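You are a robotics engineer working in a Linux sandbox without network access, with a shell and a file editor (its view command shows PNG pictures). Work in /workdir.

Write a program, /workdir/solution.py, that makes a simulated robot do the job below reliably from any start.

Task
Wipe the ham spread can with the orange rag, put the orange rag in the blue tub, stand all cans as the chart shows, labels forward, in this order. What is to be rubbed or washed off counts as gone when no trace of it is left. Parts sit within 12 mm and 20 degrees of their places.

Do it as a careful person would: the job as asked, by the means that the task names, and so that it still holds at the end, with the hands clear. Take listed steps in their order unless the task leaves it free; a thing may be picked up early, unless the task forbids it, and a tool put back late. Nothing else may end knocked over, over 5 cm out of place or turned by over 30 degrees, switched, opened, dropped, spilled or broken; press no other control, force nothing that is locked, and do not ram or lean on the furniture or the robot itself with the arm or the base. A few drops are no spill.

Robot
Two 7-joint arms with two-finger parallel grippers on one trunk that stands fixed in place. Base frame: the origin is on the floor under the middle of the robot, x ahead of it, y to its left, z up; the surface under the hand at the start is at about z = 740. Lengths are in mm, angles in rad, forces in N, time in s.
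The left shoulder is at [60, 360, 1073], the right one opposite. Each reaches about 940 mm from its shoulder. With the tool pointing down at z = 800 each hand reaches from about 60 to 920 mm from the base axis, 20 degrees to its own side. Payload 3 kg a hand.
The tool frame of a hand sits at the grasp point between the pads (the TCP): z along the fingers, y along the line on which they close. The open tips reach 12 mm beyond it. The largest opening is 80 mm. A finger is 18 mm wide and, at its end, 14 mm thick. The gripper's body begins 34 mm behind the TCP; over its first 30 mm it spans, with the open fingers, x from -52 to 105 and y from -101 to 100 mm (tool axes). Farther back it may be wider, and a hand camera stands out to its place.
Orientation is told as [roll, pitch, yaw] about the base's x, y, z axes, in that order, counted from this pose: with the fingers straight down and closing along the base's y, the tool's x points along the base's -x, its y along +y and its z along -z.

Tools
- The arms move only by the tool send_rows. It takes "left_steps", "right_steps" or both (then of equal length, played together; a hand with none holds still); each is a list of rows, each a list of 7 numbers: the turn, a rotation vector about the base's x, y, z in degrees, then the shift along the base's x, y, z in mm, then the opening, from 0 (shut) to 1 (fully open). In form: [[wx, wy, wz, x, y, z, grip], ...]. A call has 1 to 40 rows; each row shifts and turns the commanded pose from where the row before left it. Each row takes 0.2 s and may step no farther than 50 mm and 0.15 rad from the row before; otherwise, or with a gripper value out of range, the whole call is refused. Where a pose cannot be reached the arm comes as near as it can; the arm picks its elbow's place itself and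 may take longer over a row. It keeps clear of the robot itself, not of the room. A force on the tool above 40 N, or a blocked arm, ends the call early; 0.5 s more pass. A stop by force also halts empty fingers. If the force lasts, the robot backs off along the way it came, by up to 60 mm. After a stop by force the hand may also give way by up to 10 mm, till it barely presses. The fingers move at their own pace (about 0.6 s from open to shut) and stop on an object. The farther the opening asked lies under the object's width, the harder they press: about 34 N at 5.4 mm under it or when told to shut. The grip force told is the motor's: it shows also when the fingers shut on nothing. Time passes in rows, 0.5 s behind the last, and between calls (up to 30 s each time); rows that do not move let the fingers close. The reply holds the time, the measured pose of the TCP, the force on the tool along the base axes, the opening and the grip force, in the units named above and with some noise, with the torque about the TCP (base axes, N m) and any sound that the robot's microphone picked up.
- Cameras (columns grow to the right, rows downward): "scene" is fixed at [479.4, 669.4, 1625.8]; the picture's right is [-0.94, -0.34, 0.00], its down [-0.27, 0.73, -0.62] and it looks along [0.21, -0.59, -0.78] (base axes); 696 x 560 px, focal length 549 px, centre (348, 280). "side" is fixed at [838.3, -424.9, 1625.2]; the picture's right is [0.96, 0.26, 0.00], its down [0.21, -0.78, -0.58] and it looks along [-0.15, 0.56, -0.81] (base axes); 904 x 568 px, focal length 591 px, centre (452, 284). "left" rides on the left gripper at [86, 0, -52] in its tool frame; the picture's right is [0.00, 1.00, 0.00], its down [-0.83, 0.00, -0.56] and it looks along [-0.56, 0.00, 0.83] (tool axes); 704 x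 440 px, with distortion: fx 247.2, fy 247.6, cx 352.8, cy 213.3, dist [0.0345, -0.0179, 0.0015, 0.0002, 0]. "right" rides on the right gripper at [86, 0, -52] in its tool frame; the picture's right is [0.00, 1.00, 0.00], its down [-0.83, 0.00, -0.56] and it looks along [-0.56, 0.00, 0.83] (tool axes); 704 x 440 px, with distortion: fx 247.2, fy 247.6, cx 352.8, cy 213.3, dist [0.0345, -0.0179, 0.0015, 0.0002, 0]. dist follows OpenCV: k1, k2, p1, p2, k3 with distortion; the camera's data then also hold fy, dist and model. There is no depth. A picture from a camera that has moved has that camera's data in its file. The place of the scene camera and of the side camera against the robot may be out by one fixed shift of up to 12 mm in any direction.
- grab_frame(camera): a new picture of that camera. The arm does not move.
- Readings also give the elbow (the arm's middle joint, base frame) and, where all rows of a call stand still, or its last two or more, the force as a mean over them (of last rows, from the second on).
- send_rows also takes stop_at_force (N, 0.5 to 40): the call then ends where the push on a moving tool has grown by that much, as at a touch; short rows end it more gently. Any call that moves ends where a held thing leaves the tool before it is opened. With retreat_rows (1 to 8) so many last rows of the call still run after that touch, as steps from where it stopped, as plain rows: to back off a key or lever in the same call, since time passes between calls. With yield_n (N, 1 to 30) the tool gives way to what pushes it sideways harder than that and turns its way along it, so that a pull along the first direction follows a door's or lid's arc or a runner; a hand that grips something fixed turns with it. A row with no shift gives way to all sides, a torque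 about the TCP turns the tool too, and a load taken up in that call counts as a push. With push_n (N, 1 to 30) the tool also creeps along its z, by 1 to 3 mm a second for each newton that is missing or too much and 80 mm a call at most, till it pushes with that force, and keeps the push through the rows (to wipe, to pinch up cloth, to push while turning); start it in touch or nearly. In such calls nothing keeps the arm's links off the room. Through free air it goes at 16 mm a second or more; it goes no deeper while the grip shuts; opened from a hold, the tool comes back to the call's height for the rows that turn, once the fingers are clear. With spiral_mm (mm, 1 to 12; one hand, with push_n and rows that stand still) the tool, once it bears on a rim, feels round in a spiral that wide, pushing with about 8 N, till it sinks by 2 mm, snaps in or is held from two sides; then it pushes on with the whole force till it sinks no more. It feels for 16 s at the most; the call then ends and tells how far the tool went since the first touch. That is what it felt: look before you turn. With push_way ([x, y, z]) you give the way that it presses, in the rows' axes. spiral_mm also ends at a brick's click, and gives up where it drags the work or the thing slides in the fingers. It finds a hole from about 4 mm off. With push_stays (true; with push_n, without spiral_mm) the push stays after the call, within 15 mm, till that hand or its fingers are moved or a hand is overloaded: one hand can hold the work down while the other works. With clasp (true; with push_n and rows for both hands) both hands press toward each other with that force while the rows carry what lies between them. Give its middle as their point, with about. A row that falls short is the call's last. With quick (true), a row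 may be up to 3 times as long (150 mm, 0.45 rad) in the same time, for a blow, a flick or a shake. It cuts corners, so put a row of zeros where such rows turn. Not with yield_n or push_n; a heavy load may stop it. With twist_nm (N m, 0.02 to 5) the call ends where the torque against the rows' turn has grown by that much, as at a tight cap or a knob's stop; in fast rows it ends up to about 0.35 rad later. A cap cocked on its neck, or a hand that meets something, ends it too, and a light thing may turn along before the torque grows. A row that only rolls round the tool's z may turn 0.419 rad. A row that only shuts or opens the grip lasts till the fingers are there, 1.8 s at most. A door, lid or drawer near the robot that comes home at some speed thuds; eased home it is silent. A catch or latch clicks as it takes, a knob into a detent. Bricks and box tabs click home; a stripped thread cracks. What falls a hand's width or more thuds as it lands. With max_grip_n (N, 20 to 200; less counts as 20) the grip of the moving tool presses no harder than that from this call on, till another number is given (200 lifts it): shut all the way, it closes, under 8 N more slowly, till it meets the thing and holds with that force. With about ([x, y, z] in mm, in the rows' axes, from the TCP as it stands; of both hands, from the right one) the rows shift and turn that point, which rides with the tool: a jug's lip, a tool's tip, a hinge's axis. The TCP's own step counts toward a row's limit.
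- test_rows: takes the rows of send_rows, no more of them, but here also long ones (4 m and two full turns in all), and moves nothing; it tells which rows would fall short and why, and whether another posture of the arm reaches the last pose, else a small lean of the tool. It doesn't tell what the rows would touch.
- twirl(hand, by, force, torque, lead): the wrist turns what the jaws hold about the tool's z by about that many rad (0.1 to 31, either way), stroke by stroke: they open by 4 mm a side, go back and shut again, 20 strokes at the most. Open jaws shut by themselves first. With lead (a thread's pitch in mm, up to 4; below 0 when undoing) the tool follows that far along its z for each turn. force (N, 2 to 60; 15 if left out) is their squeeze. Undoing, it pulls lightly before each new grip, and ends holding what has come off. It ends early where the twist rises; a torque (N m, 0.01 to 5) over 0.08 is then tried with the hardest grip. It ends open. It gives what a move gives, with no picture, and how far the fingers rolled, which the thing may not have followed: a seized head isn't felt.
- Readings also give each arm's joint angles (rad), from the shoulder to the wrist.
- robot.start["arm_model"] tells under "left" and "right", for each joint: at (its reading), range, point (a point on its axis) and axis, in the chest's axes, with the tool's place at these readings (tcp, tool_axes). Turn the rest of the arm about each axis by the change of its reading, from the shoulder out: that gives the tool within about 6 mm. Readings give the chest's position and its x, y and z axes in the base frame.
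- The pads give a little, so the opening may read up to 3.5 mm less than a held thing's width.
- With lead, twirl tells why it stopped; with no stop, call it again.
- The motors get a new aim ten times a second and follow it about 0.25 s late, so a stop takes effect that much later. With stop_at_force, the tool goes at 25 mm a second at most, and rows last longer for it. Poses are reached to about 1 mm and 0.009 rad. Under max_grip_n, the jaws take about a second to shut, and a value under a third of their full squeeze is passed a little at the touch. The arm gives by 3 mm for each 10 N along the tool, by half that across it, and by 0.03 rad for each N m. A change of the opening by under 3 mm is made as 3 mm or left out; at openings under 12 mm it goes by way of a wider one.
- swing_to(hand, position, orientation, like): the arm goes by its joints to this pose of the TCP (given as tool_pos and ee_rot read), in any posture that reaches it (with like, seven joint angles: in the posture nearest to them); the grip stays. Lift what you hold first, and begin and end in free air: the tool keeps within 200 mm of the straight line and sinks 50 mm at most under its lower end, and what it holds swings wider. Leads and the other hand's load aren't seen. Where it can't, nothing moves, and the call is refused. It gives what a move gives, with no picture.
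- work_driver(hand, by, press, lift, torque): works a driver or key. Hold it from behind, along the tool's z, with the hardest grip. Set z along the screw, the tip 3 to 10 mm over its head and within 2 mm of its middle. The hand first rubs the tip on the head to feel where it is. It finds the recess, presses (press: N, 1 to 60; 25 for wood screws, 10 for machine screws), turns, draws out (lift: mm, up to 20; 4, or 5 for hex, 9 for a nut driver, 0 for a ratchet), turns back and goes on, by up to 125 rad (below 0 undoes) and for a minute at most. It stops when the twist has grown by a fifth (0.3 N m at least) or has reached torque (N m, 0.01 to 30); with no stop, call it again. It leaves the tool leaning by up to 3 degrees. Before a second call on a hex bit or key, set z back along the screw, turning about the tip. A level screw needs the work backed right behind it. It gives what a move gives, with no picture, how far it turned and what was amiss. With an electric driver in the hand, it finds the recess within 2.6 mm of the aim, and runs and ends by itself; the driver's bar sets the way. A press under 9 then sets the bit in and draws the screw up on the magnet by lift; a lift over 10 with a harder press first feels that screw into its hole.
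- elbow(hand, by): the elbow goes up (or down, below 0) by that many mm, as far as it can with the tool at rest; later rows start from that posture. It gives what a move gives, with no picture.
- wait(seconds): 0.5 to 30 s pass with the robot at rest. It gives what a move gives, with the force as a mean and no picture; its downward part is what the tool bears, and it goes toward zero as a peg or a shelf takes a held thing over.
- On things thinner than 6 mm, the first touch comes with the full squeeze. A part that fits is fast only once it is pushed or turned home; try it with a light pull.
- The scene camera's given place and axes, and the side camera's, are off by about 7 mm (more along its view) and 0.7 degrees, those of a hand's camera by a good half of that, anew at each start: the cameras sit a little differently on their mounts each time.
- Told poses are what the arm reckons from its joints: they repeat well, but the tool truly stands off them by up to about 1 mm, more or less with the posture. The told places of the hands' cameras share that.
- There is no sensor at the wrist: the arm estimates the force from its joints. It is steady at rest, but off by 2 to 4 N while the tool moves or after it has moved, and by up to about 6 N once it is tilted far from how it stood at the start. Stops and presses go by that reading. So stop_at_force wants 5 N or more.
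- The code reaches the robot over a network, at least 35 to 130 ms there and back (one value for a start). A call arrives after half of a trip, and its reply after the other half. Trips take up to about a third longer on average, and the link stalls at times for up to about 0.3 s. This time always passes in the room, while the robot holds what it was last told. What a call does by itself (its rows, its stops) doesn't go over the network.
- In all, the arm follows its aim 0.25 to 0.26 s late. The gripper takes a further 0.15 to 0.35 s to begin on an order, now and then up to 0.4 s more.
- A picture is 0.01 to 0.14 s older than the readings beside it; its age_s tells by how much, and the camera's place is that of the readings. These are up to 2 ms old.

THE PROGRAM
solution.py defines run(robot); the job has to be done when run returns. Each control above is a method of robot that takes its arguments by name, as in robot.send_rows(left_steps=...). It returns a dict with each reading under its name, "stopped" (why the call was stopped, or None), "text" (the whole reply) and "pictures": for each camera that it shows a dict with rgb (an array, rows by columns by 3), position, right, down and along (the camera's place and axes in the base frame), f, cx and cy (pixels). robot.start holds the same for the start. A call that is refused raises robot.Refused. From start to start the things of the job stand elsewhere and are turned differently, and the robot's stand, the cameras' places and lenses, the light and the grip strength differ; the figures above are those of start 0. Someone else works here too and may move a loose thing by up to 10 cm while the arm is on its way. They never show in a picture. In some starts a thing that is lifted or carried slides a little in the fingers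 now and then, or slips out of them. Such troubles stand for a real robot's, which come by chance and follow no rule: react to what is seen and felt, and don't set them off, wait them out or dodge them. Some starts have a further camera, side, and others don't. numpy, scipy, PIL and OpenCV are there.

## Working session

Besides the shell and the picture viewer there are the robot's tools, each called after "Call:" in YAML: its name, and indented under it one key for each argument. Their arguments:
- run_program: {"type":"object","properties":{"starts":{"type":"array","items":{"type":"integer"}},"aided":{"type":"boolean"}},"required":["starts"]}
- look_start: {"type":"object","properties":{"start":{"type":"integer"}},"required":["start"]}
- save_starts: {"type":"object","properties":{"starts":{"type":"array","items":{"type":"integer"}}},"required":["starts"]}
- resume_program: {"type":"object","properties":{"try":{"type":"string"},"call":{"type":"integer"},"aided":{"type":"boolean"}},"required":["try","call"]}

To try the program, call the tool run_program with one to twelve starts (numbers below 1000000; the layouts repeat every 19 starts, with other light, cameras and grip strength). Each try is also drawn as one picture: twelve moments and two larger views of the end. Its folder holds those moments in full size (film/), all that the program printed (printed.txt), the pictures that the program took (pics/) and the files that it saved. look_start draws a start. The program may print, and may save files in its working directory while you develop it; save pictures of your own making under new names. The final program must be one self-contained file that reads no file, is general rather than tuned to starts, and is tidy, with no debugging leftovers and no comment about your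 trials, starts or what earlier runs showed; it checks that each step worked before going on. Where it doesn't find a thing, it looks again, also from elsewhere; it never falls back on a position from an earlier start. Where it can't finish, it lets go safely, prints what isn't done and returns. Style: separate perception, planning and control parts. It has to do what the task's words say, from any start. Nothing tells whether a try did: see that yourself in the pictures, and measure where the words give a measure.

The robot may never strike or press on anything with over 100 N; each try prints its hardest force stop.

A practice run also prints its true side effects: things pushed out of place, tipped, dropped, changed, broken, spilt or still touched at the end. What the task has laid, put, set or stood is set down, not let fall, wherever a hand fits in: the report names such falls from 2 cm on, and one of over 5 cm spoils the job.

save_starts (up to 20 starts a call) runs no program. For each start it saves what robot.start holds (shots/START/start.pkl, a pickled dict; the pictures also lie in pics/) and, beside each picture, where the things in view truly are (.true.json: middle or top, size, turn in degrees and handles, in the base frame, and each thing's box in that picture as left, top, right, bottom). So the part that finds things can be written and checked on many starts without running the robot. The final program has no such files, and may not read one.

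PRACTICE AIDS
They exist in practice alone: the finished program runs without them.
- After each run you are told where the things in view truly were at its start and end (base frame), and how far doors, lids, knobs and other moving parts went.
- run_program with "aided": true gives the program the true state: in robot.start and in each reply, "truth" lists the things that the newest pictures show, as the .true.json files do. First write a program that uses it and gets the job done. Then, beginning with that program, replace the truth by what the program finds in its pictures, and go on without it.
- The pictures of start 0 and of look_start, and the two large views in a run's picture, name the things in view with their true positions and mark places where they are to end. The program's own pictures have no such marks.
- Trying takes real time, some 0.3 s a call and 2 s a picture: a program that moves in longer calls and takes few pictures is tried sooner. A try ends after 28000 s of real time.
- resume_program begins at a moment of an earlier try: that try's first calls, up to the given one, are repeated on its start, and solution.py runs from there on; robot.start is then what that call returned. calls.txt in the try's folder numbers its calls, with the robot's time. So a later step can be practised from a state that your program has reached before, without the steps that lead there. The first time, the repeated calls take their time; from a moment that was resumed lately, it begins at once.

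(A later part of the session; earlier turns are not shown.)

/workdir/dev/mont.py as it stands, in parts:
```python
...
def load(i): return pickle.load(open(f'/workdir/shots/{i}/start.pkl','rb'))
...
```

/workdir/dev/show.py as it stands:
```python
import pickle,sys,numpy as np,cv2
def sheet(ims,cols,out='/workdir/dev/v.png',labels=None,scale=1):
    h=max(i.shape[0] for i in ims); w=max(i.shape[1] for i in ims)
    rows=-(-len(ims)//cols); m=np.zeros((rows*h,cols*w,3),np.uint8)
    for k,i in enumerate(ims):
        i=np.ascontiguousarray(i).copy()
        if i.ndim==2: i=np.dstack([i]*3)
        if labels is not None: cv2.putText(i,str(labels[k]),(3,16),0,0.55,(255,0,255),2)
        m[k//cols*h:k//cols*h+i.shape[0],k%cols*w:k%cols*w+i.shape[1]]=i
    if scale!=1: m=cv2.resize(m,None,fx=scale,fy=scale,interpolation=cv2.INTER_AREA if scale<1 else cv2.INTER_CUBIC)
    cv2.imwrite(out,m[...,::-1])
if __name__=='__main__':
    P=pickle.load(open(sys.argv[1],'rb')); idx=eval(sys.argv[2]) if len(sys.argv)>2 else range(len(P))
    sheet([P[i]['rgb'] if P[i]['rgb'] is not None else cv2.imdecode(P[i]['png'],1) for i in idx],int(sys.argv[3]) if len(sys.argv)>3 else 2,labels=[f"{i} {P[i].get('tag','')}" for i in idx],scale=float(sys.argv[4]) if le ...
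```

```bash
cd /workdir && cat src/20_camera.py src/30_cans.py
```

```text
# ======================================================================================
# Perception: pictures and the calibration of the hand cameras
# ======================================================================================

class View:
    """One picture of a hand camera. `mount` corrects the camera's told place (shift, rotation)."""

    def __init__(self, picture, hand, tool, gap, mount):
        self.hand, self.tool, self.gap, self.mount = hand, tool, gap, mount
        self.colours = np.asarray(picture["rgb"], np.float32)
        self.told_position = np.asarray(picture["position"], float)
        axes = np.stack([picture["right"], picture["down"], picture["along"]], 1)
        self.told_axes = Rotation.from_matrix(axes).as_matrix()
        self.focal = np.array([picture["f"], picture.get("fy", picture["f"])])
        self.centre = np.array([picture["cx"], picture["cy"]])
        self.dist = np.asarray(picture.get("dist", np.zeros(5)), float)
        self.refresh()

    def place(self, mount):
        """The camera's position and axes for a given correction of its mount."""
        return (self.told_position + self.told_axes @ mount[:3],
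                self.told_axes @ Rotation.from_rotvec(mount[3:]).as_matrix())

    def refresh(self):
        """Take over the present correction and blank out the hand's own fingers and body."""
        self.position, self.axes = self.place(self.mount)
        self.clear = np.full(self.colours.shape[:2], 255, np.uint8)
        self.clear[[0, 1, -2, -1], :] = self.clear[:, [0, 1, -2, -1]] = 0
        tcp, axes = self.tool
        inner = self.gap / 2
        for side in (-1, 1):
            pad = box_corners((-11, side * (inner - 1), -11), (11, side * (inner + 16), 14))
            knee = box_corners((-12, side * (inner + 4), -11), (12, side * (inner + 17), -10))
            root = box_corners((-14, side * (inner - 2), -46), (14, side * (inner + 29), -30))
            self.blank(tcp + pad @ axes.T)
            self.blank(tcp + np.vstack([knee, root]) @ axes.T)
        self.blank(tcp + box_corners((-30, -95, -70), (24, 95, -42)) @ axes.T)

    def blank(self, corners):
        ahead = (corners - self.position) @ self.axes[:, 2] > 5
        if ahead.sum() > 2:
            pixels = np.clip(self.project(corners[ahead])[0], -4000, 4000)
            cv2.fillConvexPoly(self.clear, cv2.convexHull(pixels.astype(np.int32)), 0)

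    def project(self, points):
        """Pixels of points, and whether each lies within the lens's field."""
        local = (points - self.position) @ self.axes
        depth = np.maximum(local[..., 2], 1e-3)
        x, y = local[..., 0] / depth, local[..., 1] / depth
        r2 = x * x + y * y
        inside = (local[..., 2] > 5) & (r2 < 3.6)
        r2 = np.minimum(r2, 3.6)
        k1, k2, p1, p2, k3 = self.dist
        gain = 1 + r2 * (k1 + r2 * (k2 + r2 * k3))
        xy = np.clip(x * y, -2, 2)
        u = x * gain + 2 * p1 * xy + p2 * (r2 + 2 * np.minimum(x * x, 3.6))
        v = y * gain + 2 * p2 * xy + p1 * (r2 + 2 * np.minimum(y * y, 3.6))
        return np.stack([u, v], -1) * self.focal + self.centre, inside

    def read(self, pixels):
        """Colours at pixels (any leading shape), and whether each is in clear view."""
        shape = pixels.shape[:-1]
        grid = np.clip(pixels, -9, 9999).astype(np.float32).reshape(-1, shape[-1], 2)
        colours = cv2.remap(self.colours, grid, None, cv2.INTER_LINEAR).reshape(shape + (3,))
        return colours, cv2.remap(self.clear, grid, None, cv2.INTER_NEAREST).reshape(shape) > 0

    def sample(self, points):
        """Colours in the direction of points, and whether each is in clear view."""
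        pixels, inside = self.project(points)
        colours, seen = self.read(pixels)
        return colours, seen & inside

    def without(self, solids):
        """This view with convex solids (each an array of corners) blanked out."""
        other = copy.copy(self)
        other.clear = self.clear.copy()
        for corners in solids:
            other.blank(corners)
        return other


class Plan:
    """A square raster over the table, as seen from above."""

    def __init__(self, x, y, step):
        self.origin, self.step = np.array([x[0], y[0]], float), step
        self.xy = np.stack(np.meshgrid(np.arange(*x, step), np.arange(*y, step), indexing="ij"), -1)

    @classmethod
    def around(cls, point, reach, step):
        return cls((point[0] - reach, point[0] + reach + step / 2),
                   (point[1] - reach, point[1] + reach + step / 2), step)

    def points(self, z):
        return np.dstack([self.xy, np.full(self.xy.shape[:2], float(z))])

    def place(self, index):
        return self.origin + np.asarray(index, float) * self.step


def steepness(view, points):
    """Sine of the angle under which the camera looks down on points."""
    return unit(view.position - points)[..., 2]


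def top_down_features(view, sift):
    """Features of the picture laid flat on the table: their rays (camera axes) and descriptors."""
    plan = Plan.around(view.position + 110 * unit(view.axes[:, 2] * [1, 1, 0]), 400, 1.0)
    points = plan.points(TABLE_Z)
    colours, seen = view.sample(points)
    seen = ndimage.binary_erosion(seen & (steepness(view, points) > 0.5), iterations=5)
    keys, marks = sift.detectAndCompute(colours.mean(-1).astype(np.uint8), seen.astype(np.uint8))
    if marks is None:
        return np.zeros((0, 3)), np.zeros((0, 128), np.float32)
    flat = np.array([[*plan.place(key.pt[::-1]), TABLE_Z] for key in keys])
    return unit((flat - view.position) @ view.axes), np.sqrt(marks / marks.sum(1, keepdims=True))


def ray_miss(from_a, ray_a, from_b, ray_b):
    """By what angle (rad) pairs of rays miss each other, and where they come nearest."""
    normal = np.cross(ray_a, ray_b)
    size = np.linalg.norm(normal, axis=1) + 1e-9
    between = from_b - from_a
    far_a = np.sum(np.cross(between, ray_b) * normal, 1) / size ** 2
    far_b = np.sum(np.cross(between, ray_a) * normal, 1) / size ** 2
    miss = np.sum(between * normal, 1) / size / np.hypot(far_a, far_b)
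    return miss, from_a + ray_a * far_a[:, None]


def calibrate(views, mounts):
    """Correct both cameras' mounts so that rays to the same feature meet. Returns how many do."""
    sift = cv2.SIFT_create(1500, contrastThreshold=0.012, edgeThreshold=7)
    features = [top_down_features(view, sift) for view in views]
    pairs, rays = [], []
    for (a, (rays_a, marks_a)), (b, (rays_b, marks_b)) in itertools.combinations(enumerate(features), 2):
        if min(len(rays_a), len(rays_b)) < 10:
            continue
        on_table = [v.position + (r @ v.axes.T) * ((TABLE_Z + 30 - v.position[2]) / (r @ v.axes[2]))[:, None]
                    for v, r in ((views[a], rays_a), (views[b], rays_b))]
        apart = np.hypot(*(on_table[0][:, None, k] - on_table[1][None, :, k] for k in (0, 1)))
        unlike = np.where(apart < 120, 2.0001 - 2 * marks_a @ marks_b.T, 2.0)
        best = unlike.argmin(1)
        first, second = np.partition(unlike, 1, axis=1)[:, :2].T
        for i in np.flatnonzero((first < 0.6 * second) & (first < 0.2)
                                & (unlike.argmin(0)[best] == np.arange(len(best)))):
            pairs.append((a, b))
            rays.append((rays_a[i], rays_b[best[i]]))
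    if len(pairs) < 50:
        return 0
    pairs, rays = np.array(pairs), np.array(rays)
    spread = np.tile([5.0, 5.0, 5.0, 0.01, 0.01, 0.01], 2)

    def misses(guess):
        both = dict(zip(HANDS, (guess * spread).reshape(2, 6)))
        positions, axes = map(np.array, zip(*(view.place(both[view.hand]) for view in views)))
        world = np.einsum("nkij,nkj->nki", axes[pairs], rays)
        return ray_miss(positions[pairs[:, 0]], world[:, 0], positions[pairs[:, 1]], world[:, 1])

    guess = np.concatenate([mounts[hand] for hand in HANDS]) / spread
    for tolerance in (0.03, 0.012, 0.005, 0.003):
        miss, meet = misses(guess)
        good = (np.abs(miss) < 3 * tolerance) & (np.abs(meet[:, 2] - TABLE_Z - 50) < 90)
        guess = least_squares(lambda g: np.append(misses(g)[0][good] / tolerance, 0.3 * g),
                              guess, loss="soft_l1", f_scale=0.6).x
    for hand, mount in zip(HANDS, (guess * spread).reshape(2, 6)):
        mounts[hand][:] = mount
    for view in views:
        view.refresh()
    return int(np.sum(np.abs(misses(guess)[0]) < 0.004))


# ======================================================================================
# Perception: cans
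# ======================================================================================

@dataclass(eq=False)
class Can:
    """A can: its middle, its axes (columns: label front, sideways, toward the lid) and its kind."""
    centre: np.ndarray
    axes: np.ndarray = field(default_factory=lambda: np.eye(3))
    kind: int = -1
    match: float = 0.0

    @classmethod
    def standing(cls, foot, front=0.0, kind=-1):
        return cls(np.asarray(foot, float) + UP * CAN_H / 2, turn_z(front), kind)

    @property
    def name(self):
        return KINDS[self.kind] + " can"

    @property
    def foot(self):
        return self.centre - self.axes[:, 2] * CAN_H / 2

    @property
    def lid(self):
        return self.centre + self.axes[:, 2] * CAN_H / 2

    @property
    def front(self):
        return float(heading_of(self.axes[:, 0]))

    @property
    def lean(self):
        return float(np.degrees(np.arccos(np.clip(self.axes[2, 2], -1, 1))))

    def world(self, local):
        return self.centre + local @ self.axes.T

    def outline(self, margin=1.0):
        ring = (CAN_R + margin) * level(np.arange(0.0, 360.0, 15.0))
        return self.world(np.vstack([ring + UP * (CAN_H / 2 + margin), ring - UP * CAN_H / 2]))

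    def held_in(self, tool):
        """The can in the frame of a tool (TCP and axes)."""
        return replace(self, centre=(self.centre - tool[0]) @ tool[1], axes=tool[1].T @ self.axes)

    def carried_by(self, tool):
        """A can given in a tool's frame, back in the base frame."""
        return replace(self, centre=tool[0] + tool[1] @ self.centre, axes=tool[1] @ self.axes)

    def nudged(self, shift, turn):
        """The can shifted (mm) and turned about its middle (rotation vector, degrees)."""
        spin = cv2.Rodrigues(np.radians(np.asarray(turn, float)))[0]
        return replace(self, centre=self.centre + shift, axes=spin @ self.axes)


LABEL_R, LABEL_STEP = 25.9, 3.0
LABELS = cv2.imdecode(np.frombuffer(base64.b64decode(LABEL_SHEET), np.uint8), cv2.IMREAD_COLOR)
LABELS = LABELS[..., ::-1].reshape(len(KINDS), -1, 120, 3).astype(np.float32)
LABEL_ROWS = LABELS.shape[1]


def wall_grid(fineness):
    """Points of the label's raster on a can's wall, in the can's axes, and their normals."""
    angles = (np.arange(120 * fineness) + 0.5) * LABEL_STEP / fineness - 180
    heights = 42 - (np.arange(LABEL_ROWS * fineness) + 0.5) * 2 / fineness
    normals = level(angles)
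    return LABEL_R * normals[None] + heights[:, None, None] * UP, normals


WALL, WALL_NORMALS = wall_grid(2)
WALL_TRUST = np.interp(np.arange(LABEL_ROWS), [0, 1, LABEL_ROWS - 10, LABEL_ROWS - 1], [0.4, 1, 1, 0.15])


def tint(colours):
    """Colour without brightness: the shares of red, green and blue."""
    return colours / (colours.sum(-1, keepdims=True) + 15)


def pattern(colours, weight):
    """The print on an unrolled label, with the shading taken out."""
    def spread(values):
        return ndimage.uniform_filter(values, (15, 17, 1), mode=("constant", "wrap", "constant"))
    tone = np.log(colours + 25)
    return tone - spread(tone * weight[..., None]) / (spread(weight[..., None]) + 1e-6)


LABEL_PATTERNS = np.array([pattern(label, np.ones(label.shape[:2], np.float32)) for label in LABELS])


def unroll(can, view):
    """The can's wall as the view shows it, on the label's raster, with a weight for each spot."""
    eye = (view.position - can.centre) @ can.axes
    facing = (WALL_NORMALS @ eye - LABEL_R) / np.linalg.norm(eye - LABEL_R * WALL_NORMALS, axis=1)
    shown = facing > 0.2
    colours, weight = np.zeros(WALL.shape, np.float32), np.zeros(WALL.shape[:2], np.float32)
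    if shown.any():
        colours[:, shown], seen = view.sample(can.world(WALL[:, shown]))
        weight[:, shown] = seen * np.minimum(facing[shown] - 0.2, 0.35) / 0.35
    size = (120, LABEL_ROWS)
    weight = weight.reshape(LABEL_ROWS, 2, 120, 2).min((1, 3)) * WALL_TRUST[:, None]
    near = min(1.0, 170.0 / np.linalg.norm(eye)) ** 2
    return cv2.resize(colours, size, interpolation=cv2.INTER_AREA), (weight * near).astype(np.float32)


def label_scores(can, views):
    """How well each kind fits (rows) when turned by each step (columns), and how much was seen."""
    def sweep(seen, known):
        both = np.conj(np.fft.rfft(known, axis=2)) * np.fft.rfft(seen, axis=1)
        return np.fft.irfft(both.sum((1, 3)), 120, axis=1)

    cross, known_power, tint_miss = np.zeros((3, len(KINDS), 120))
    seen_power = amount = 1e-6
    known_tints = ndimage.uniform_filter(tint(LABELS), (1, 5, 5, 1))
    for view in views:
        colours, weight = unroll(can, view)
        if weight.sum() < 10:
            continue
        seen, w = pattern(colours, weight), np.repeat(weight[..., None], 3, -1)
        cross += sweep(seen * w, LABEL_PATTERNS)
        known_power += sweep(w, LABEL_PATTERNS ** 2)
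        seen_power += np.sum(w * seen ** 2)
        tints = ndimage.uniform_filter(tint(colours), (5, 5, 1))
        tint_miss += np.sum(w * tints ** 2) - 2 * sweep(w * tints, known_tints) + sweep(w, known_tints ** 2)
        amount += weight.sum()
    likeness = cross / np.sqrt(seen_power * np.abs(known_power) + 1e-6)
    return likeness - 2.5 * np.maximum(np.sqrt(np.abs(tint_miss) / amount) - 0.1, 0), amount


def read_label(can, views, kinds=None):
    """The can with its kind and its turn about its own axis set as the pictures show them."""
    scores, amount = label_scores(can, views)
    if kinds is not None:
        scores[[k for k in range(len(KINDS)) if k not in kinds]] = -1
    kind, step = np.unravel_index(scores.argmax(), scores.shape)
    return replace(can, axes=can.axes @ turn_z(step * LABEL_STEP), kind=int(kind),
                   match=float(scores.max() * min(1.0, amount / 120)))


def label_likeness(can, view):
    """Correlation of the wall in one view with the can's label, and the amount of wall seen."""
    colours, weight = unroll(can, view)
    if weight.sum() < 10:
        return 0.0, 0.0
    seen, known, w = pattern(colours, weight), pattern(LABELS[can.kind], weight), weight[..., None]
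    power = np.sqrt(np.sum(w * seen ** 2) * np.sum(w * known ** 2)) + 1e-6
    return float(np.sum(w * seen * known) / power), float(weight.sum())


def outline_contrast(can, view):
    """Mean contrast (0..1) across the can's outline in the view, and the share of it that is seen."""
    eye = (view.position - can.centre) @ can.axes
    toward, apart = heading_of(eye), np.hypot(eye[0], eye[1])
    edge = np.degrees(np.arccos(min(1.0, CAN_R / apart)))
    end = UP * (CAN_H / 2 - 0.6)
    rim = CAN_R - 0.3
    top_hidden = edge if eye[2] > end[2] else 180 - edge
    top_middle = toward + (180 if eye[2] > end[2] else 0)
    curves = [rim * level(top_middle + np.linspace(-1, 1, 41) * (180 - top_hidden)) + end]
    if edge > 35:
        for side in (-1, 1):
            curves.append(LABEL_R * level(toward + side * edge) + np.linspace(-30, 38, 13)[:, None] * UP)
    pixels, inside = view.project(can.world(np.vstack(curves)))
    starts = np.cumsum([len(curve) for curve in curves])[:-1]
    along = np.vstack([np.gradient(part, axis=0) for part in np.split(pixels, starts)])
    across = unit(along + 1e-9)[:, ::-1] * [1.2, -1.2]
    colours, seen = view.read(np.stack([pixels + across, pixels - across]))
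    seen = seen.all(0) & inside
    jump = np.linalg.norm(colours[0] - colours[1], axis=-1) / (colours.mean((0, 2)) + 30)
    return float(np.sum(seen * jump / (jump + 0.35)) / (seen.sum() + 5)), float(seen.mean())


def clear_of(can, others, views):
    """The views with those other cans blanked out that stand before this one."""
    def before(other, view):
        return (np.linalg.norm((other.centre - view.position)[:2])
                < np.linalg.norm((can.centre - view.position)[:2]) + (other.lid[2] > can.lid[2] + 10) * 20)
    others = [other for other in others if np.linalg.norm(other.centre - can.centre) > 25]
    return [view.without([other.outline() for other in others if before(other, view)]) for view in views]


def best_views(can, views, count):
    """The views that show most of the can's wall."""
    amounts = np.array([unroll(can, view)[1].sum() for view in views])
    return [views[i] for i in np.argsort(-amounts)[:count] if amounts[i] > 0.2 * amounts.max()]


def fit_can(can, views, freedoms):
    """The can moved so that its label and outline fit the views best.

    Each freedom is a shift and a turn (six numbers) about as large as the doubt in that direction.
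    """
    freedoms = np.array(freedoms, float)

    def moved(amounts):
        change = amounts @ freedoms
        return can.nudged(change[:3], change[3:])

    label_weights = np.array([min(1.0, unroll(can, view)[1].sum() / 500) for view in views])
    edge_weights = np.array([outline_contrast(can, view)[1] * min(1.0, 170 / np.linalg.norm(
        view.position - can.lid)) for view in views])

    def cost(amounts):
        trial = moved(amounts)
        return 0.004 * amounts @ amounts - sum(
            (a * label_likeness(trial, view)[0] if a > 0.03 else 0) + b * outline_contrast(trial, view)[0]
            for view, a, b in zip(views, label_weights, edge_weights))

    simplex = np.vstack([np.zeros(len(freedoms)), np.eye(len(freedoms)) * 0.6])
    found = moved(minimize(cost, simplex[0], method="Nelder-Mead",
                           options=dict(initial_simplex=simplex, xatol=0.04, fatol=0.002, maxfev=220)).x)
    likeness, amounts = np.array([label_likeness(found, view) for view in views]).T
    return replace(found, match=float(likeness @ amounts / max(amounts.sum(), 120)))


STANDING = [(2.5, 0, 0, 0, 0, 0), (0, 2.5, 0, 0, 0, 0), (0, 0, 0, 0, 0, 5)]


def ring_map(views, plan, z):
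    """How much each spot of the plan looks like the middle of a lid at height z."""
    reach = int(30 / plan.step)
    di, dj = np.mgrid[-reach:reach + 1, -reach:reach + 1] * plan.step
    radius, angle = np.hypot(di, dj), np.arctan2(di, dj)
    ring = np.exp(-((radius - 25.5) / 2.5) ** 2) + 0.3 * np.exp(-((radius - 20) / 2.5) ** 2)
    ring /= ring.sum()
    points = plan.points(z)
    total, weights = np.zeros((2,) + points.shape[:2], np.float32)
    for view in views:
        colours, seen = view.sample(points)
        colours = cv2.GaussianBlur(np.log(colours + 25), (0, 0), 0.7)
        gj, gi = (cv2.Sobel(colours, -1, *order) / 8 for order in ((1, 0), (0, 1)))
        power = ((gi ** 2 + gj ** 2).sum(-1) + 0.004) / (seen + 1e-9)
        score = (cv2.filter2D((gj ** 2 - gi ** 2).sum(-1) / power, -1, ring * np.cos(2 * angle))
                 + cv2.filter2D(2 * (gi * gj).sum(-1) / power, -1, ring * np.sin(2 * angle)))
        shown = cv2.filter2D(seen.astype(np.float32), -1, ring)
        away = np.linalg.norm(view.position - points, axis=-1)
        weight = (np.clip(steepness(view, points) - 0.3, 0, 0.4) * np.clip(4 * shown - 2.6, 0, 1)
                  * np.minimum(1, 250 / away) ** 2)
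        total += weight * score
        weights += weight
    return total / (weights + 0.04)


def lid_spots(views, plan, z, least=0.2):
    """Feet of the cans whose lids show at about height z, the clearest first."""
    score = ring_map(views, plan, z - 1)
    peaks = np.argwhere((score == ndimage.maximum_filter(score, int(60 / plan.step))) & (score > least))
    peaks = sorted(peaks, key=lambda peak: -score[tuple(peak)])
    return [np.append(plan.place(peak), z - CAN_H) for peak in peaks]


def study_can(can, others, views, kinds=None):
    """Kind, place and turn of a standing can whose place is known to a few millimetres."""
    near = sorted(views, key=lambda view: np.linalg.norm(view.position - can.centre))[:8]
    views = best_views(can, clear_of(can, others, near), 3)
    if not views:
        return replace(can, match=0.0)
    readings = [read_label(can.nudged((*shift, 0), (0, 0, 0)), views, kinds)
                for shift in itertools.product((-3, 0, 3), repeat=2)]
    return fit_can(max(readings, key=lambda reading: reading.match), views, STANDING)


SURE_MATCH = 0.4


def find_again(can, others, view):
    """The standing can as one close picture shows it, or None if no lid is where it should be."""
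    view = clear_of(can, others, [view])[0]
    feet = lid_spots([view], Plan.around(can.lid, 48, 1.5), can.lid[2], 0.25)
    feet = [foot for foot in feet if np.linalg.norm(foot - can.lid + UP * CAN_H) < 14]
    if not feet:
        return None
    return fit_can(replace(can, centre=can.centre + feet[0] + UP * CAN_H - can.lid), [view], STANDING)


def fit_held(can, view, doubt):
    """A can between the fingers, which lets it slide, pivot about the pads and spin."""
    tcp, axes = view.tool
    along, closing = can.axes[:, 2], axes[:, 1]
    swing = np.cross(closing, can.centre - tcp) * np.radians(1.0)
    freedoms = [(*1.5 * np.cross(closing, along), 0, 0, 0), (*0.6 * closing, 0, 0, 0), (0, 0, 0, *3 * along)]
    if doubt:
        freedoms += [(*doubt * along, 0, 0, 0), (*doubt * swing, *doubt * closing)]
    return fit_can(can, [view], freedoms)
```

```bash
cd /workdir && cat src/45_scene.py src/40_rag.py dev/lib.py; sed -n 1,40p src/35_stand.py; cut -c1-160 src/15_labels.py | head -40
```

```text
# ======================================================================================
# What is known of the scene
# ======================================================================================

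@dataclass(eq=False)
class Scene:
    """The things on the table as last seen."""
    stand: Frame
    chart: Frame                      # a guess until the chart has been read
    wanted: dict = None               # the kind of can for each cell
    tub: Frame = None
    rag: Rag = None
    overhang: float = np.inf          # mm of the tub's rim under the rag; infinite if the rag isn't in it
    cans: list = field(default_factory=list)
    bare_spots: list = field(default_factory=list)      # where a can may be stood for a new grip

    @property
    def forward(self):
        return self.stand.heading + 180.0

    def cell_foot(self, cell):
        return self.stand.world(cell_middle(cell))

    def cell_of(self, can):
        """The cell that the can stands in or on, or None."""
        cell = min(CELLS, key=lambda cell: np.linalg.norm(self.cell_foot(cell) - can.foot))
        return cell if np.linalg.norm(self.cell_foot(cell) - can.foot) < 35 else None

    def is_home(self, can):
        """Whether the can stands as the chart shows, with a good margin to what is allowed."""
        cell = self.cell_of(can)
        return (cell is not None and self.wanted[cell] == can.kind and can.lean < 4
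                and np.linalg.norm(self.cell_foot(cell) - can.foot) < 8.5
                and abs(wrap(can.front - self.forward)) < 11)

    def open_cells(self):
        done = {self.cell_of(can) for can in self.cans if self.is_home(can)}
        return [cell for cell in CELLS if cell not in done]

    def off_tub(self, point):
        """How far a point lies outside the tub's outline; negative within it."""
        return float(np.max(np.abs(self.tub.local(point)[:2]) - TUB_HALF))

    def cans_but(self, can):
        return [other for other in self.cans if other is not can]


def find_cans(views, scene):
    """All cans that stand on the table, in the trays or in the stand, as far as their labels can be read."""
    def on_stand(foot):
        return np.all(np.abs(scene.stand.local(foot)[:2]) < [1.5 * ROW_PITCH + 15, 2 * COLUMN_PITCH + 15])

    feet = [foot for foot in lid_spots(views, Plan(*WORK_AREA, 2.0), TRAY_Z + CAN_H, 0.27) if not on_stand(foot)]
    for cell in CELLS:
        middle = scene.cell_foot(cell)
        feet += [foot for foot in lid_spots(views, Plan.around(middle, 60, 2.0), middle[2] + CAN_H, 0.27)
                 if np.linalg.norm(foot - middle) < 28][:1]
    guesses = [Can.standing(foot) for foot in feet]
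    cans = [study_can(can, guesses, views) for can in guesses]
    return [can for can in cans if can.match > SURE_MATCH]


# ======================================================================================
# Perception: the rag and the smear
# ======================================================================================

def tones(colours):
    """Red against green, green against blue, and brightness, as logarithms."""
    logs = np.log(colours + 10)
    return np.stack([logs[..., 0] - logs[..., 1], logs[..., 1] - logs[..., 2], logs.mean(-1)], -1)


def rag_shown(view):
    """The view with its first two colours marking the rag's orange and its cream, judged against the wood."""
    tone = tones(cv2.GaussianBlur(view.colours, (0, 0), 1.0))
    sparse = tone[::4, ::4][view.clear[::4, ::4] > 0]
    wood = sparse[(np.abs(sparse[:, 0] - 0.23) < 0.16) & (np.abs(sparse[:, 1] - 0.39) < 0.15)]
    if len(wood) > 100:
        tone -= [*np.median(wood[:, :2], axis=0), np.percentile(wood[:, 2], 75)]
    red, yellow, bright = np.moveaxis(tone, -1, 0)
    orange = (red > 0.22) & (yellow > 0.17) & (np.abs(red - yellow) < 0.25)
    cream = (np.abs(red + 0.11) < 0.07) & (np.abs(yellow + 0.125) < 0.075) & (bright > -0.05)
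    marked = copy.copy(view)
    marked.colours = np.dstack([orange, cream, orange | cream]).astype(np.float32)
    return marked


def rag_patch(marked, plan, z):
    """The spots of the plan that the rag covers, if it lies at height z."""
    orange = ndimage.binary_opening(mosaic(marked, plan, z, lambda marks: marks[..., 0])[0] > 0.6,
                                    iterations=round(4 / plan.step))
    cloth = ndimage.binary_closing(mosaic(marked, plan, z, lambda marks: marks[..., 2])[0] > 0.6,
                                   iterations=round(4 / plan.step))
    pieces, count = ndimage.label(ndimage.binary_opening(cloth, iterations=round(5 / plan.step)))
    amounts = np.bincount(pieces[orange], minlength=count + 1)[1:] * plan.step ** 2
    if count == 0 or amounts.max() < 250:
        return np.zeros_like(cloth)
    return ndimage.binary_fill_holes(pieces == amounts.argmax() + 1)


@dataclass(frozen=True, eq=False)
class Rag:
    """The rag as it lies: a point deep inside it, the heading of its length and the spots that it covers."""
    middle: np.ndarray
    heading: float
    covered: np.ndarray


def find_rag(views, plan, heights):
    """The rag, at that one of the heights where the views agree best about it, or None."""
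    marked = [rag_shown(view) for view in views]

    def agreement(z):
        return np.sum(mosaic(marked, plan, z, lambda marks: marks[..., 0])[0] ** 4)

    z = max(heights, key=agreement)
    patch = rag_patch(marked, plan, z)
    if not patch.any():
        return None
    covered, depth = plan.xy[patch], ndimage.distance_transform_edt(patch)[patch] * plan.step
    off_centre = np.linalg.norm(covered - covered.mean(0), axis=1)
    middle = covered[np.argmax(np.minimum(depth, 25) - 0.4 * off_centre)]
    length = np.linalg.eigh(np.cov(covered.T))[1][:, 1]
    return Rag(np.append(middle, z), float(heading_of(length)), covered)


def rag_in_tub(views, tub):
    """The rag if it lies in the tub, or else None; and over how many mm of the rim it hangs."""
    plan = Plan.around(tub.origin, 100, 2.0)
    beyond = np.max(np.abs(tub.local(plan.points(0))[..., :2]) - TUB_HALF, axis=-1)
    blue, weight = mosaic(views, plan, TUB_TOP - 14, tub_blue, 0.7)
    filled = (beyond < -14) & (blue < 0.4) & (weight > 0)
    if filled.sum() < 0.25 * np.sum(beyond < -14):
        return None, 0.0
    blue, weight = mosaic(views, plan, TUB_TOP, tub_blue, 0.7)
    hidden = (beyond >= -4) & (beyond < -2) & (ndimage.maximum_filter(blue, 5) < 0.25) & (weight > 0)
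    covered = plan.xy[filled]
    return Rag(np.append(covered.mean(0), TUB_TOP - 20), tub.heading + 90, covered), hidden.sum() * plan.step


def smear_on(can, view):
    """How much browner the lid is at its worst spot than on its bare outer ring; None if it is hidden."""
    plan = Plan.around(can.lid, 24, 0.5)
    radius = np.linalg.norm(plan.xy - can.lid[:2], axis=-1)
    colours, seen = view.sample(plan.points(can.lid[2] - 2))
    if not seen[radius < 23].all():
        return None
    tone = tones(colours)
    brown, _, bright = np.moveaxis(tone - np.median(tone[(radius > 17) & (radius < 22)], axis=0), -1, 0)
    return float(ndimage.gaussian_filter(brown * (bright < 0.08), 3.0)[radius < 18].max())      # glints left out
import glob,pickle,sys,time
sys.path.insert(0,'/workdir/dev')
from show import sheet
for f in sorted(glob.glob('/workdir/src/*.py')): exec(compile(open(f).read(),f,'exec'))
np.set_printoptions(precision=2,suppress=True,linewidth=160)
def mkview(p,mounts):
    if p['rgb'] is None: p['rgb']=cv2.imdecode(p['png'],1)
    h=p['cam']; s=p['state']
    v=View(p,h,(np.array(s[h+'_tool_pos']),Rotation.from_euler('xyz',s[h+'_ee_rot']).as_matrix()@TOOL_DOWN),s[h+'_finger_gap'],mounts[h]); v.tag=p['tag']; v.rgb=p['rgb']; v.truth=p.get('truth'); return v
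def loadrun(d,cal=True,idx=None):
    import os
    P=[p for p in pickle.load(open(d+'/pics.pkl','rb')) if p['cam'] in HANDS]
    if idx is not None: P=[P[i] for i in idx]
    mounts={h:np.zeros(6) for h in HANDS}
    V=[mkview(p,mounts) for p in P]
    if cal:
        if os.path.exists(d+'/mounts.npy') and cal!='fresh':
            m=np.load(d+'/mounts.npy'); mounts['left'][:]=m[0]; mounts['right'][:]=m[1]
        else:
            t=time.time(); n=calibrate([v for v in V if v.tag in('start','survey')],mounts); print('cal',n,round(time.time()-t,1),[np.r_[m[:3],np.degrees(m[3:])] for m in mounts.values()])
            np.save(d+'/mounts.npy',np.array([mounts['left'],mounts['right']]))
        for v in V: v.refresh()
    return V,mounts
def frompics(d,tags):
    import json,os
    P=[]
    for f in sorted(glob.glob(d+'/pics/*_left.json')+glob.glob(d+'/pics/*_right.json')):
        p=json.load(open(f)); h=f.split('_')[-1][:-5]; p['rgb']=cv2.imread(f[:-4]+'png')[...,::-1].copy(); p['cam']=h
        C=np.stack([p['right'],p['down'],p['along']],1); M=np.array([[0,1,0],[-0.8271,0,-0.5621],[-0.5621,0,0.8271]]).T
        R=Rotation.from_matrix(C@M.T).as_matrix(); tcp=np.array(p['position'])-R@[86,0,-52]
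        p['state']={h+'_tool_pos':tcp,h+'_ee_rot':Rotation.from_matrix(R@TOOL_DOWN).as_euler('xyz'),h+'_finger_gap':80}; p['tag']=tags(len(P)); P.append(p)
    pickle.dump(P,open(d+'/pics.pkl','wb'))
def things(V,name=None):
    out=[]
    for v in V:
        t=v.truth; t=(t['things'] if isinstance(t,dict) else t) or []
        for x in t:
            if (name is None or name in x['name']) and not any(x['name']==o['name'] and np.allclose(x.get('centre',0),o.get('centre',0),atol=5) for o in out): out.append(x)
    return out
def truecans(V): return [Can.standing([*x['centre'][:2],x['centre'][2]-44],x['yaw']-90,KINDS.index(x['name'][:-4])) for x in things(V,' can')]


# ======================================================================================
# Perception: stand, chart and tub
# ======================================================================================

ROWS, COLUMNS = 3, 4
CELLS = list(itertools.product(range(ROWS), range(COLUMNS)))      # low step first, from the left
ROW_PITCH, COLUMN_PITCH, STEP_RISE = 64.0, 79.3, 22.0
CELL_HALF = np.array([31.0, 36.0])
LIP_H, DIVIDER_H, BACK_H = 7.5, 4.0, 25.0
TUB_HALF, TUB_TOP, TUB_FLOOR = np.array([50.0, 75.0]), TABLE_Z + 40.0, TABLE_Z + 4.0
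WORK_AREA = ((380, 1080), (-780, 780))


@dataclass(frozen=True, eq=False)
class Frame:
    """A place on the table: local x points away from the robot, y to its left; z stays as it is."""
    origin: np.ndarray
    heading: float

    def world(self, local):
        return np.asarray(local, float) @ turn_z(self.heading).T + np.append(self.origin, 0)

    def local(self, points):
        return (points - np.append(self.origin, 0)) @ turn_z(self.heading)


def cell_middle(cell):
    """Middle of a cell's floor in the stand's frame."""
    row, column = cell
    return np.array([(row - 1) * ROW_PITCH, (1.5 - column) * COLUMN_PITCH, TABLE_Z + (row + 1) * STEP_RISE])


def mosaic(views, plan, z, feature, least_steep=0.5):
    """Mean of a colour feature over all views on the plane at height z, and the weight behind it."""
    points = plan.points(z)
    total, weights = np.zeros((2,) + points.shape[:2], np.float32)
    for view in views:
        colours, seen = view.sample(points)


# The products, and their labels unrolled one under the other (a JPEG; fronts in the middle).
KINDS = ("ham spread", "cream corn", "tomato paste", "herring", "coconut cream", "chicken loaf")
LABEL_SHEET = """
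/9j/4AAQSkZJRgABAQAAAQABAAD/2wBDAAkGBwgHBgkIBwgKCgkLDRYPDQwMDRsUFRAWIB0iIiAdHx8kKDQsJCYxJx8fLT0tMTU3
Ojo6Iys/RD84QzQ5Ojf/2wBDAQoKCg0MDRoPDxo3JR8lNzc3Nzc3Nzc3Nzc3Nzc3Nzc3Nzc3Nzc3Nzc3Nzc3Nzc3Nzc3Nzc3Nzc3
Nzc3Nzc3Nzf/wAARCAD8AHgDASIAAhEBAxEB/8QAGwAAAQUBAQAAAAAAAAAAAAAABQACAwQGBwH/xABIEAACAQMDAQUDBgwEBQMF
AAABAgMABBEFEiExEyJBUWEGcYEUFSMykaEkJTNCUmJysbLB0eE0c5LwFjVDotJTdOJjgoOT8f/EABkBAAMBAQEAAAAAAAAAAAAA
AAECAwQABf/EACwRAAIBAgUCBAcBAQAAAAAAAAABAgMRBBIhMVETQRQiYaEFFTJCUpHwcbH/2gAMAwEAAhEDEQA/AMxDqTSzoBa9
pNKwR9nVgeMKPA0VNpqRXPzBdMY/yO+EkEeO/jvfdQPRv+caf4fhUX8QroNv7MafbQxKsuqFEIdVdiR48fU8c8ip1JRg9jfdmUex
vQSnzDciJu8+Fw270OOF9KB3t40EzJcWYjuM7ZVxtAHovgfWt7P7PWcLSxqdTRO8SRJheucjA/39lYb2mje59ob0xIeSGOeMDA65
99PSkpuzQjdynHfxlsLbAsvEQJz/AKv0qvNGwWQNpMnZKpkkOO8CCQTnHC8Hj0oHGdkisOdpzitDL7USSJIGtEPaBlYlz0O//wA/
uqzhbZAKEzTQl5JtPKEYEx2YUA9MDwPrT/wgDMeny90Ziyvh+t+lTrvVJtTt5YuzijDHkmTnru/cMU9764EJSJIYn7ML2nahjx7/
AP8AozU2vQVoUZuF+tYzCLbvbvYOfMHwHTiisbahgE6XK0hUGXA47M5+qvgeDz6UNuNXkRDG8cTqymMmOTp9X09PvojH7XSAlvkU
e7wIc8ckj+I0Msn9oEvQhXWUA4tzmP8AI5Of9f6VNfVVfgQN2R5cdrht/ofBfSgu7GBUsZzGfDn+VUlTilsPZF8arJ1aNd7cSEOA
CvkB4H1qVNWcZ2xY7PiLMo48936VCQ+FLZOB48/1p4mQoVZuOg4NT6cX2GQWOsoR2bW7GM8uO17xfzDY4HpSoID68edKj0o8D3L2
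jf8AN7D/AN1F/EK6kVKGFRNe7YwpbKfWwc8n1x4Vy3SB+NbHy+VR/wAQrrjocdLnkY4k6f8AdWbEPVCsH3MSxTTOBOu4NllOQeAe
BXPb1ivtNeqS20opO/g8Bevka6LdoRPOUjkw27LLKD1x0B5HQY+Ncw1+5Nn7R3jbC2Qow7c/VU8/ZTYfVtegjAeeT76u6Pbx3WoR
Qz5MZyTjx4ofnJJqzZXT2dwk8WNy9Aa2VLuDUdwp66l6RrFnLw2UYj8A8jZP38VJLp9tdWcdxAqWgzg9pISD7qrS6nDNMZJNPgLE
5OCwz9hq521leWcYadLaWNmxGUJXB8K86Sqws9f+jaMhtNG+UydnDe27SeCHcCfdkVWdDE7RvwynBxRPT0sILuO4ub9D2TBlSJG5
I9TQ+5dZZ5JF+qzkjNXoVKkpNS2OskiBjipYmf8AJxxNI7dAoyfswagbyojoOfnWMDOTHJjH7DVpm7RuKyBba8Ix8huefHsz0+yp
XtbxkP4DcAf5Z4+6iMEM41TdslA7eQk4PTNT2QuUv0JSTbuXqpwODmsvX9BFMzqnxzSrxMYpVpbLBa1tLu1u45kiWQ27LN9YYbBz
gH4Uef2hv5ViA0w7Z87F+VEDjHXjjw6002s+FQ28R7Fu0BUYVj5KPA+ppr2c8nbKbcD5Tjd3jgY/T55+FeT8ww7+o7LJ9iS59rdR
lSWVtJiBTMTFZjn4Dx99ZXVoLy+1GeZ4FjYqGKiQEYAAwD4nitMltNE6TLa5aJezUFstjzBJwF9KgNncB1iEUIEbbx9Guwn0HgfW
nh8Rw8Xp/e4HTlwZJdPumMX0f5XO3LDj3+Xxr35BdCNn7I7VbaRkZz7vL1rWPZTy9oTAq/KOGGFyuPF/P4U0WFwJFkMbkxr2eFZQ
zD9U+A9DT/NKPIOnLgDqgXtLc6ah2ruJEg54HQ+PI6CvTHHJIjLpiqJTkDtcYHPB8vD7KMR2VxbRCFYYiIzvDFFK+5c8hvWm/I55
DIBCF+UHnIBxj9Pz+FL8wovudklwDDEphkMemKGB2L9Jk588eIqL5puwzpsQ7V3bg4Kt6A+J9KO/I7xWWZUf6NezKgJub1U44X0N
MNneoiQd0iI7wQqhCfJRjg+tBfEaXZnWkvtZnm0y8JhxD+Wzs7w+/wAvjUlnb3lpcG5UtC8LFQyKGbPTgeI560eNteN2paP/ABPD
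ZC8Y/Tx1+FPit7hZEla23GJezwMbiP1fJfSmfxKk1uI834sFpc6r2zhrkbkUMCIoyD7j5+lTwXmrbIgt32bTja2IEG0eO4+Hxol8
3Sqixi1h+jPaZCjYfRR4N607sJ27T8FjHyjzUHGP0/P4VLx+HOSl+LMoNPuVR2Mf1W2kA8n1A8R60q1QjuQ6S/Jl+iGwBQu4+qnw
X0pUfmVMdX4DFuQ1zCvHMijn31PBp+uqqrPqGnuQ4y624G4eP5vXpVO0cfLIPLtV/fRtu13QqRYsSE7Q7lyDkbto93SvL+HryyK4
h6ooLaayu5G1HTy3ewTACQAR+r5H76qaiFF/MUxt3nG3pijsm5Zp13W+DnhhjJwOp+yhBCtdzqVTGONoBA48PSq4uOaKSGoOzZTz
xxWbGl6mRDh2BRsse2J3fV59OhrRuRubHnTJJUhQySsFQdSa82lUlSbUUapRUlqARp2polvufb2bksWmxuyV9eeAak0myvra7je6
uQ0axFcGYHng+fmWHwonLdCQYECOFOR2r4GfgDUJ2bO7Z2xA4wB1GMfy+6tSq1JRaklr/ck8kU7oGw2Opv2eyVjsYbiLnPe7pLfY
Dx61C+k6x2e1ZWDZJ5m65HTrRyC9EQG62EanP5Ns9OOhA8BVpZElUPG25TQeJqwf0qwOnF9yQnwqCVu8OQOKkzmmOrFgVBIx4H+4
rLHRnSRIrKxAO3yzXoEbkbJVyPIU1hJw20kgYx5/fTCsiMCEY46f7LUNH3BYtbsdaVRMftpVKwyPLN8XcJ8e0U/fWkd4e070lpg+
aDn/ALqydtMkc8TsRtVwT64NFpdZBztvCB59lyPvr1cHKME03YhWTk1YLXBPbvvljAZGYRtGOnHU58/30DnmEN7O3XOMbeAeB91X
Dq9sWfZcTYIO1DGCBx7+aDXdyks7yBxtY8E4HgKfETTisr1Goxs3c9YgsxA4z0qG5jeRQUGSpzjOKXarkjcMjrz0pwkBI5HPTnrX
nK6dzTdNFHcEcKSUY5ADcVLIFkXvINp8+M17290M5gjlUkgAMB4/7NedpIzANp8a+Z3Lgc+6ru/8xdCA7eBGAcdAi8/ZV20heEOW
```

```bash
cd /workdir && for s in 0 3 25; do echo "=== $s"; grep -n "MISHAP" runs/008_start$s/log.txt | cut -c1-200 | head -30; done; python3 - <<'E'
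import pickle,numpy as np
np.set_printoptions(precision=2,suppress=True,linewidth=200)
for s in (3,25,0):
    P=pickle.load(open(f'/workdir/runs/008_start{s}/pics.pkl','rb'))
    print('==',s,len(P))
    for i,p in list(enumerate(P))[-14:]:
        st=p['state']; h=p['cam']
        print(i,h,p['tag'],st['time_s'],st[h+'_tool_pos'],st[h+'_ee_rot'],st[h+'_joint angles'],st[h+'_elbow'])
E
```

```text
=== 0
105:MISHAP the tomato paste can is no longer where it was
139:MISHAP the can does not go down into its place
145:MISHAP the can does not go down into its place
151:MISHAP the can does not go down into its place
157:MISHAP the can does not go down into its place
163:MISHAP the can does not go down into its place
169:MISHAP the can does not go down into its place
312:MISHAP the coconut cream can is no longer where it was
337:MISHAP the coconut cream can is no longer where it was
342:MISHAP the right hand fell short by 90 mm and 62 degrees
347:MISHAP the right hand fell short by 92 mm and 63 degrees
352:MISHAP the right hand fell short by 89 mm and 61 degrees
=== 3
54:MISHAP stopped in row 5 (right hand): the held thing left the tool; the commanded pose is now the measured one
163:MISHAP the left hand fell short by 46 mm and 2 degrees
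164:MISHAP the left hand fell short by 52 mm and 26 degrees
165:MISHAP the left hand fell short by 53 mm and 24 degrees
166:MISHAP the left hand fell short by 53 mm and 22 degrees
167:MISHAP the left hand fell short by 53 mm and 21 degrees
168:MISHAP the left hand fell short by 52 mm and 20 degrees
169:MISHAP the left hand fell short by 53 mm and 20 degrees
170:MISHAP the left hand fell short by 52 mm and 19 degrees
171:MISHAP the left hand fell short by 52 mm and 19 degrees
172:MISHAP the left hand fell short by 52 mm and 18 degrees
173:MISHAP the left hand fell short by 51 mm and 17 degrees
174:MISHAP the left hand fell short by 473 mm and 32 degrees
=== 25
156:MISHAP the right hand fell short by 60 mm and 15 degrees
157:MISHAP the right hand fell short by 65 mm and 1 degrees
158:MISHAP the right hand fell short by 65 mm and 1 degrees
159:MISHAP the right hand fell short by 65 mm and 1 degrees
160:MISHAP the right hand fell short by 63 mm and 1 degrees
161:MISHAP the right hand fell short by 64 mm and 1 degrees
162:MISHAP the right hand fell short by 63 mm and 1 degrees
163:MISHAP the right hand fell short by 63 mm and 1 degrees
164:MISHAP the right hand fell short by 63 mm and 1 degrees
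165:MISHAP the right hand fell short by 63 mm and 1 degrees
166:MISHAP the right hand fell short by 63 mm and 1 degrees
167:MISHAP the right hand fell short by 63 mm and 1 degrees
168:MISHAP the right hand fell short by 471 mm and 26 degrees
== 3 64
50 right pick 329.3 [884.1, -379.9, 874.0] [0.0, -0.206, -0.347] [0.272, 1.141, -0.545, 0.941, 0.499, 0.974, 0.168] [376.9, -316.2, 1139.9]
51 right look_at_held 334.8 [884.4, -378.6, 812.8] [-0.004, -0.213, -0.347] [0.251, 1.244, -0.511, 0.901, 0.501, 0.895, 0.178] [382.2, -319.1, 1106.0]
52 right look_at_held 342.0 [733.1, 5.9, 872.6] [0.002, -0.211, 2.004] [0.476, 0.932, -0.033, 1.157, 0.272, 1.066, -1.681] [330.0, -224.1, 1195.0]
53 right place 349.7 [731.9, 7.1, 892.5] [0.003, -0.201, 2.009] [0.469, 0.902, -0.019, 1.154, 0.244, 1.096, -1.663] [327.1, -226.2, 1204.1]
54 right pick 353.7 [730.7, 7.7, 892.1] [0.0, -0.004, 0.876] [0.705, 0.925, -0.321, 1.154, 0.288, 1.103, -0.501] [305.1, -185.9, 1201.0]
55 right look_at_held 359.4 [730.4, 8.3, 831.2] [0.002, 0.005, 0.871] [0.689, 1.019, -0.295, 1.14, 0.293, 1.026, -0.496] [315.2, -180.8, 1171.0]
56 right look_at_held 364.0 [732.5, 6.1, 872.8] [-0.002, 0.007, 1.772] [0.604, 0.937, -0.162, 1.152, 0.141, 1.065, -1.333] [317.1, -199.0, 1195.1]
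57 right place 371.5 [731.6, 6.6, 891.8] [-0.002, 0.007, 1.78] [0.595, 0.908, -0.147, 1.152, 0.12, 1.093, -1.333] [315.2, -202.1, 1202.9]
58 right pick 378.6 [806.0, -407.4, 874.0] [-0.007, 0.001, 1.841] [0.079, 0.857, -0.199, 1.299, 0.18, 0.995, -1.991] [352.1, -354.2, 1219.1]
59 right look_at_held 384.3 [805.3, -406.6, 812.2] [0.005, 0.003, 1.831] [0.066, 0.962, -0.18, 1.274, 0.18, 0.925, -1.977] [366.0, -355.0, 1186.9]
60 right look_at_held 390.6 [786.0, -155.3, 894.1] [-0.002, 0.0, 0.025] [0.569, 0.904, -0.443, 1.229, 0.387, 1.093, 0.072] [327.1, -231.0, 1209.9]
61 right place 398.5 [786.1, -157.0, 913.5] [-0.002, 0.018, 0.035] [0.548, 0.887, -0.428, 1.194, 0.363, 1.152, 0.075] [327.1, -236.9, 1215.0]
62 left pick 407.8 [683.2, 221.2, 874.0] [0.0, 0.002, -0.96] [2.403, -0.991, -1.99, 1.798, -1.031, 1.101, -0.159] [319.8, 494.0, 1218.0]
63 left look_at_held 413.5 [683.9, 221.1, 812.4] [-0.002, 0.002, -0.96] [2.457, -1.077, -2.082, 1.775, -1.114, 1.028, -0.131] [336.1, 492.1, 1186.8]
== 25 54
40 right pick 324.9 [808.6, -300.8, 874.1] [0.001, -0.213, 1.918] [0.141, 0.927, -0.169, 1.155, 0.368, 1.161, -2.047] [361.1, -330.9, 1197.9]
41 right look_at_held 330.9 [808.2, -300.7, 812.3] [-0.005, -0.206, 1.918] [0.133, 1.016, -0.147, 1.157, 0.372, 1.059, -2.065] [369.9, -330.9, 1169.8]
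42 right look_at_held 338.7 [720.4, 95.3, 872.0] [0.001, -0.21, -0.616] [0.96, 1.162, -0.63, 0.92, 0.414, 1.115, 1.133] [281.9, -129.3, 1136.8]
43 right place 347.1 [721.6, 93.7, 891.8] [-0.002, -0.205, -0.641] [0.942, 1.141, -0.618, 0.892, 0.393, 1.164, 1.157] [284.0, -133.0, 1144.1]
44 left pick 357.3 [670.1, 404.2, 873.6] [-0.001, -0.003, 0.962] [0.278, 0.483, -0.363, 1.983, 0.253, 0.716, 0.723] [275.0, 328.9, 1317.0]
45 left look_at_held 363.1 [669.2, 403.9, 812.3] [-0.002, 0.005, 0.962] [0.236, 0.606, -0.309, 1.967, 0.314, 0.616, 0.681] [303.9, 326.9, 1287.9]
46 left look_at_held 368.6 [784.5, 99.3, 894.5] [0.0, 0.0, 0.059] [0.421, 0.923, -0.12, 1.112, 0.108, 1.112, 0.358] [339.0, 246.0, 1197.9]
47 left place 376.5 [785.5, 98.2, 912.2] [0.004, 0.007, 0.06] [0.415, 0.916, -0.117, 1.075, 0.101, 1.162, 0.363] [339.1, 247.0, 1200.1]
48 left pick 382.4 [699.4, 325.6, 874.7] [-0.005, 0.005, -0.611] [0.099, 0.527, -0.049, 1.859, 0.038, 0.764, -0.581] [289.1, 341.2, 1305.0]
49 left look_at_held 388.6 [698.9, 324.8, 813.0] [0.005, -0.002, -0.611] [0.098, 0.641, -0.044, 1.859, 0.037, 0.639, -0.578] [314.0, 339.1, 1277.1]
50 left look_at_held 393.0 [778.7, 179.1, 894.8] [-0.004, -0.001, -0.538] [0.274, 0.796, -0.04, 1.333, 0.038, 1.011, -0.311] [333.9, 286.1, 1235.0]
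51 left place 401.1 [778.4, 178.3, 913.6] [-0.002, 0.003, -0.54] [0.274, 0.775, -0.035, 1.319, 0.028, 1.052, -0.305] [330.1, 287.1, 1241.0]
52 right pick 410.2 [725.7, -302.9, 873.9] [0.0, -0.003, 1.572] [2.402, -0.955, -2.112, 1.677, -0.918, 1.07, -0.986] [315.9, -497.9, 1221.0]
53 right look_at_held 416.2 [725.4, -303.4, 812.5] [0.004, 0.005, 1.571] [2.459, -1.03, -2.206, 1.66, -0.979, 0.991, -0.958] [331.9, -495.1, 1194.2]
== 0 149
135 left survey 838.8 [676.6, 260.6, 960.7] [0.002, -0.262, -0.25] [0.691, 0.302, -0.538, 2.108, 0.332, 0.532, -0.325] [211.0, 290.0, 1354.0]
136 right pick 862.4 [829.5, -98.0, 873.7] [0.0, -0.644, 1.042] [2.779, -1.204, -2.224, 1.349, -0.581, 0.496, -0.642] [376.0, -409.9, 1140.1]
137 right survey 866.3 [525.9, -137.1, 1010.2] [0.0, -0.002, 0.23] [2.32, 0.07, -1.881, 2.262, 0.086, 0.901, 0.154] [119.2, -309.0, 1390.1]
138 right survey 868.5 [632.1, -278.0, 979.8] [0.0, -0.262, 0.878] [2.136, -0.288, -2.009, 2.224, -0.133, 0.607, -0.691] [189.0, -424.0, 1366.0]
139 right survey 871.4 [686.3, -188.9, 1000.1] [0.003, -0.002, 1.967] [2.55, -0.628, -2.1, 1.721, -0.588, 1.147, -1.344] [282.1, -423.0, 1304.1]
140 right survey 874.5 [668.4, -103.4, 999.9] [-0.004, 0.265, -3.079] [2.515, -0.682, -1.93, 1.874, -0.951, 0.935, -2.218] [284.8, -427.7, 1299.9]
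141 right survey 881.1 [526.3, -136.2, 1009.4] [0.0, 0.005, 0.231] [2.162, -1.148, -1.391, 2.157, -1.119, 1.484, 0.965] [284.9, -549.0, 1215.8]
142 right survey 883.4 [631.4, -277.9, 979.7] [0.002, -0.269, 0.88] [1.89, -1.403, -1.454, 2.119, -1.365, 1.314, -0.003] [235.0, -629.0, 1134.9]
143 right survey 886.3 [686.1, -188.6, 1000.7] [0.0, 0.003, 1.965] [2.375, -1.3, -1.489, 1.658, -1.297, 1.63, -1.052] [335.0, -511.0, 1164.0]
144 right survey 889.3 [668.1, -105.0, 999.7] [-0.006, 0.262, -3.082] [2.416, -1.333, -1.471, 1.838, -1.543, 1.471, -2.065] [343.1, -501.1, 1154.8]
145 right survey 896.0 [527.2, -137.4, 1009.7] [-0.002, 0.0, 0.229] [2.175, -1.223, -1.368, 2.154, -1.171, 1.543, 0.988] [292.0, -554.0, 1196.0]
146 right survey 898.3 [631.9, -278.0, 980.0] [0.002, -0.26, 0.874] [1.899, -1.436, -1.438, 2.112, -1.389, 1.354, 0.009] [238.1, -628.9, 1126.1]
147 right survey 901.1 [686.8, -188.2, 1000.1] [0.002, 0.004, 1.961] [2.379, -1.325, -1.471, 1.655, -1.319, 1.649, -1.047] [337.0, -510.8, 1157.9]
148 right survey 904.2 [668.7, -104.4, 1000.0] [-0.002, 0.257, -3.075] [2.424, -1.354, -1.457, 1.829, -1.555, 1.497, -2.075] [345.0, -500.1, 1150.0]
```

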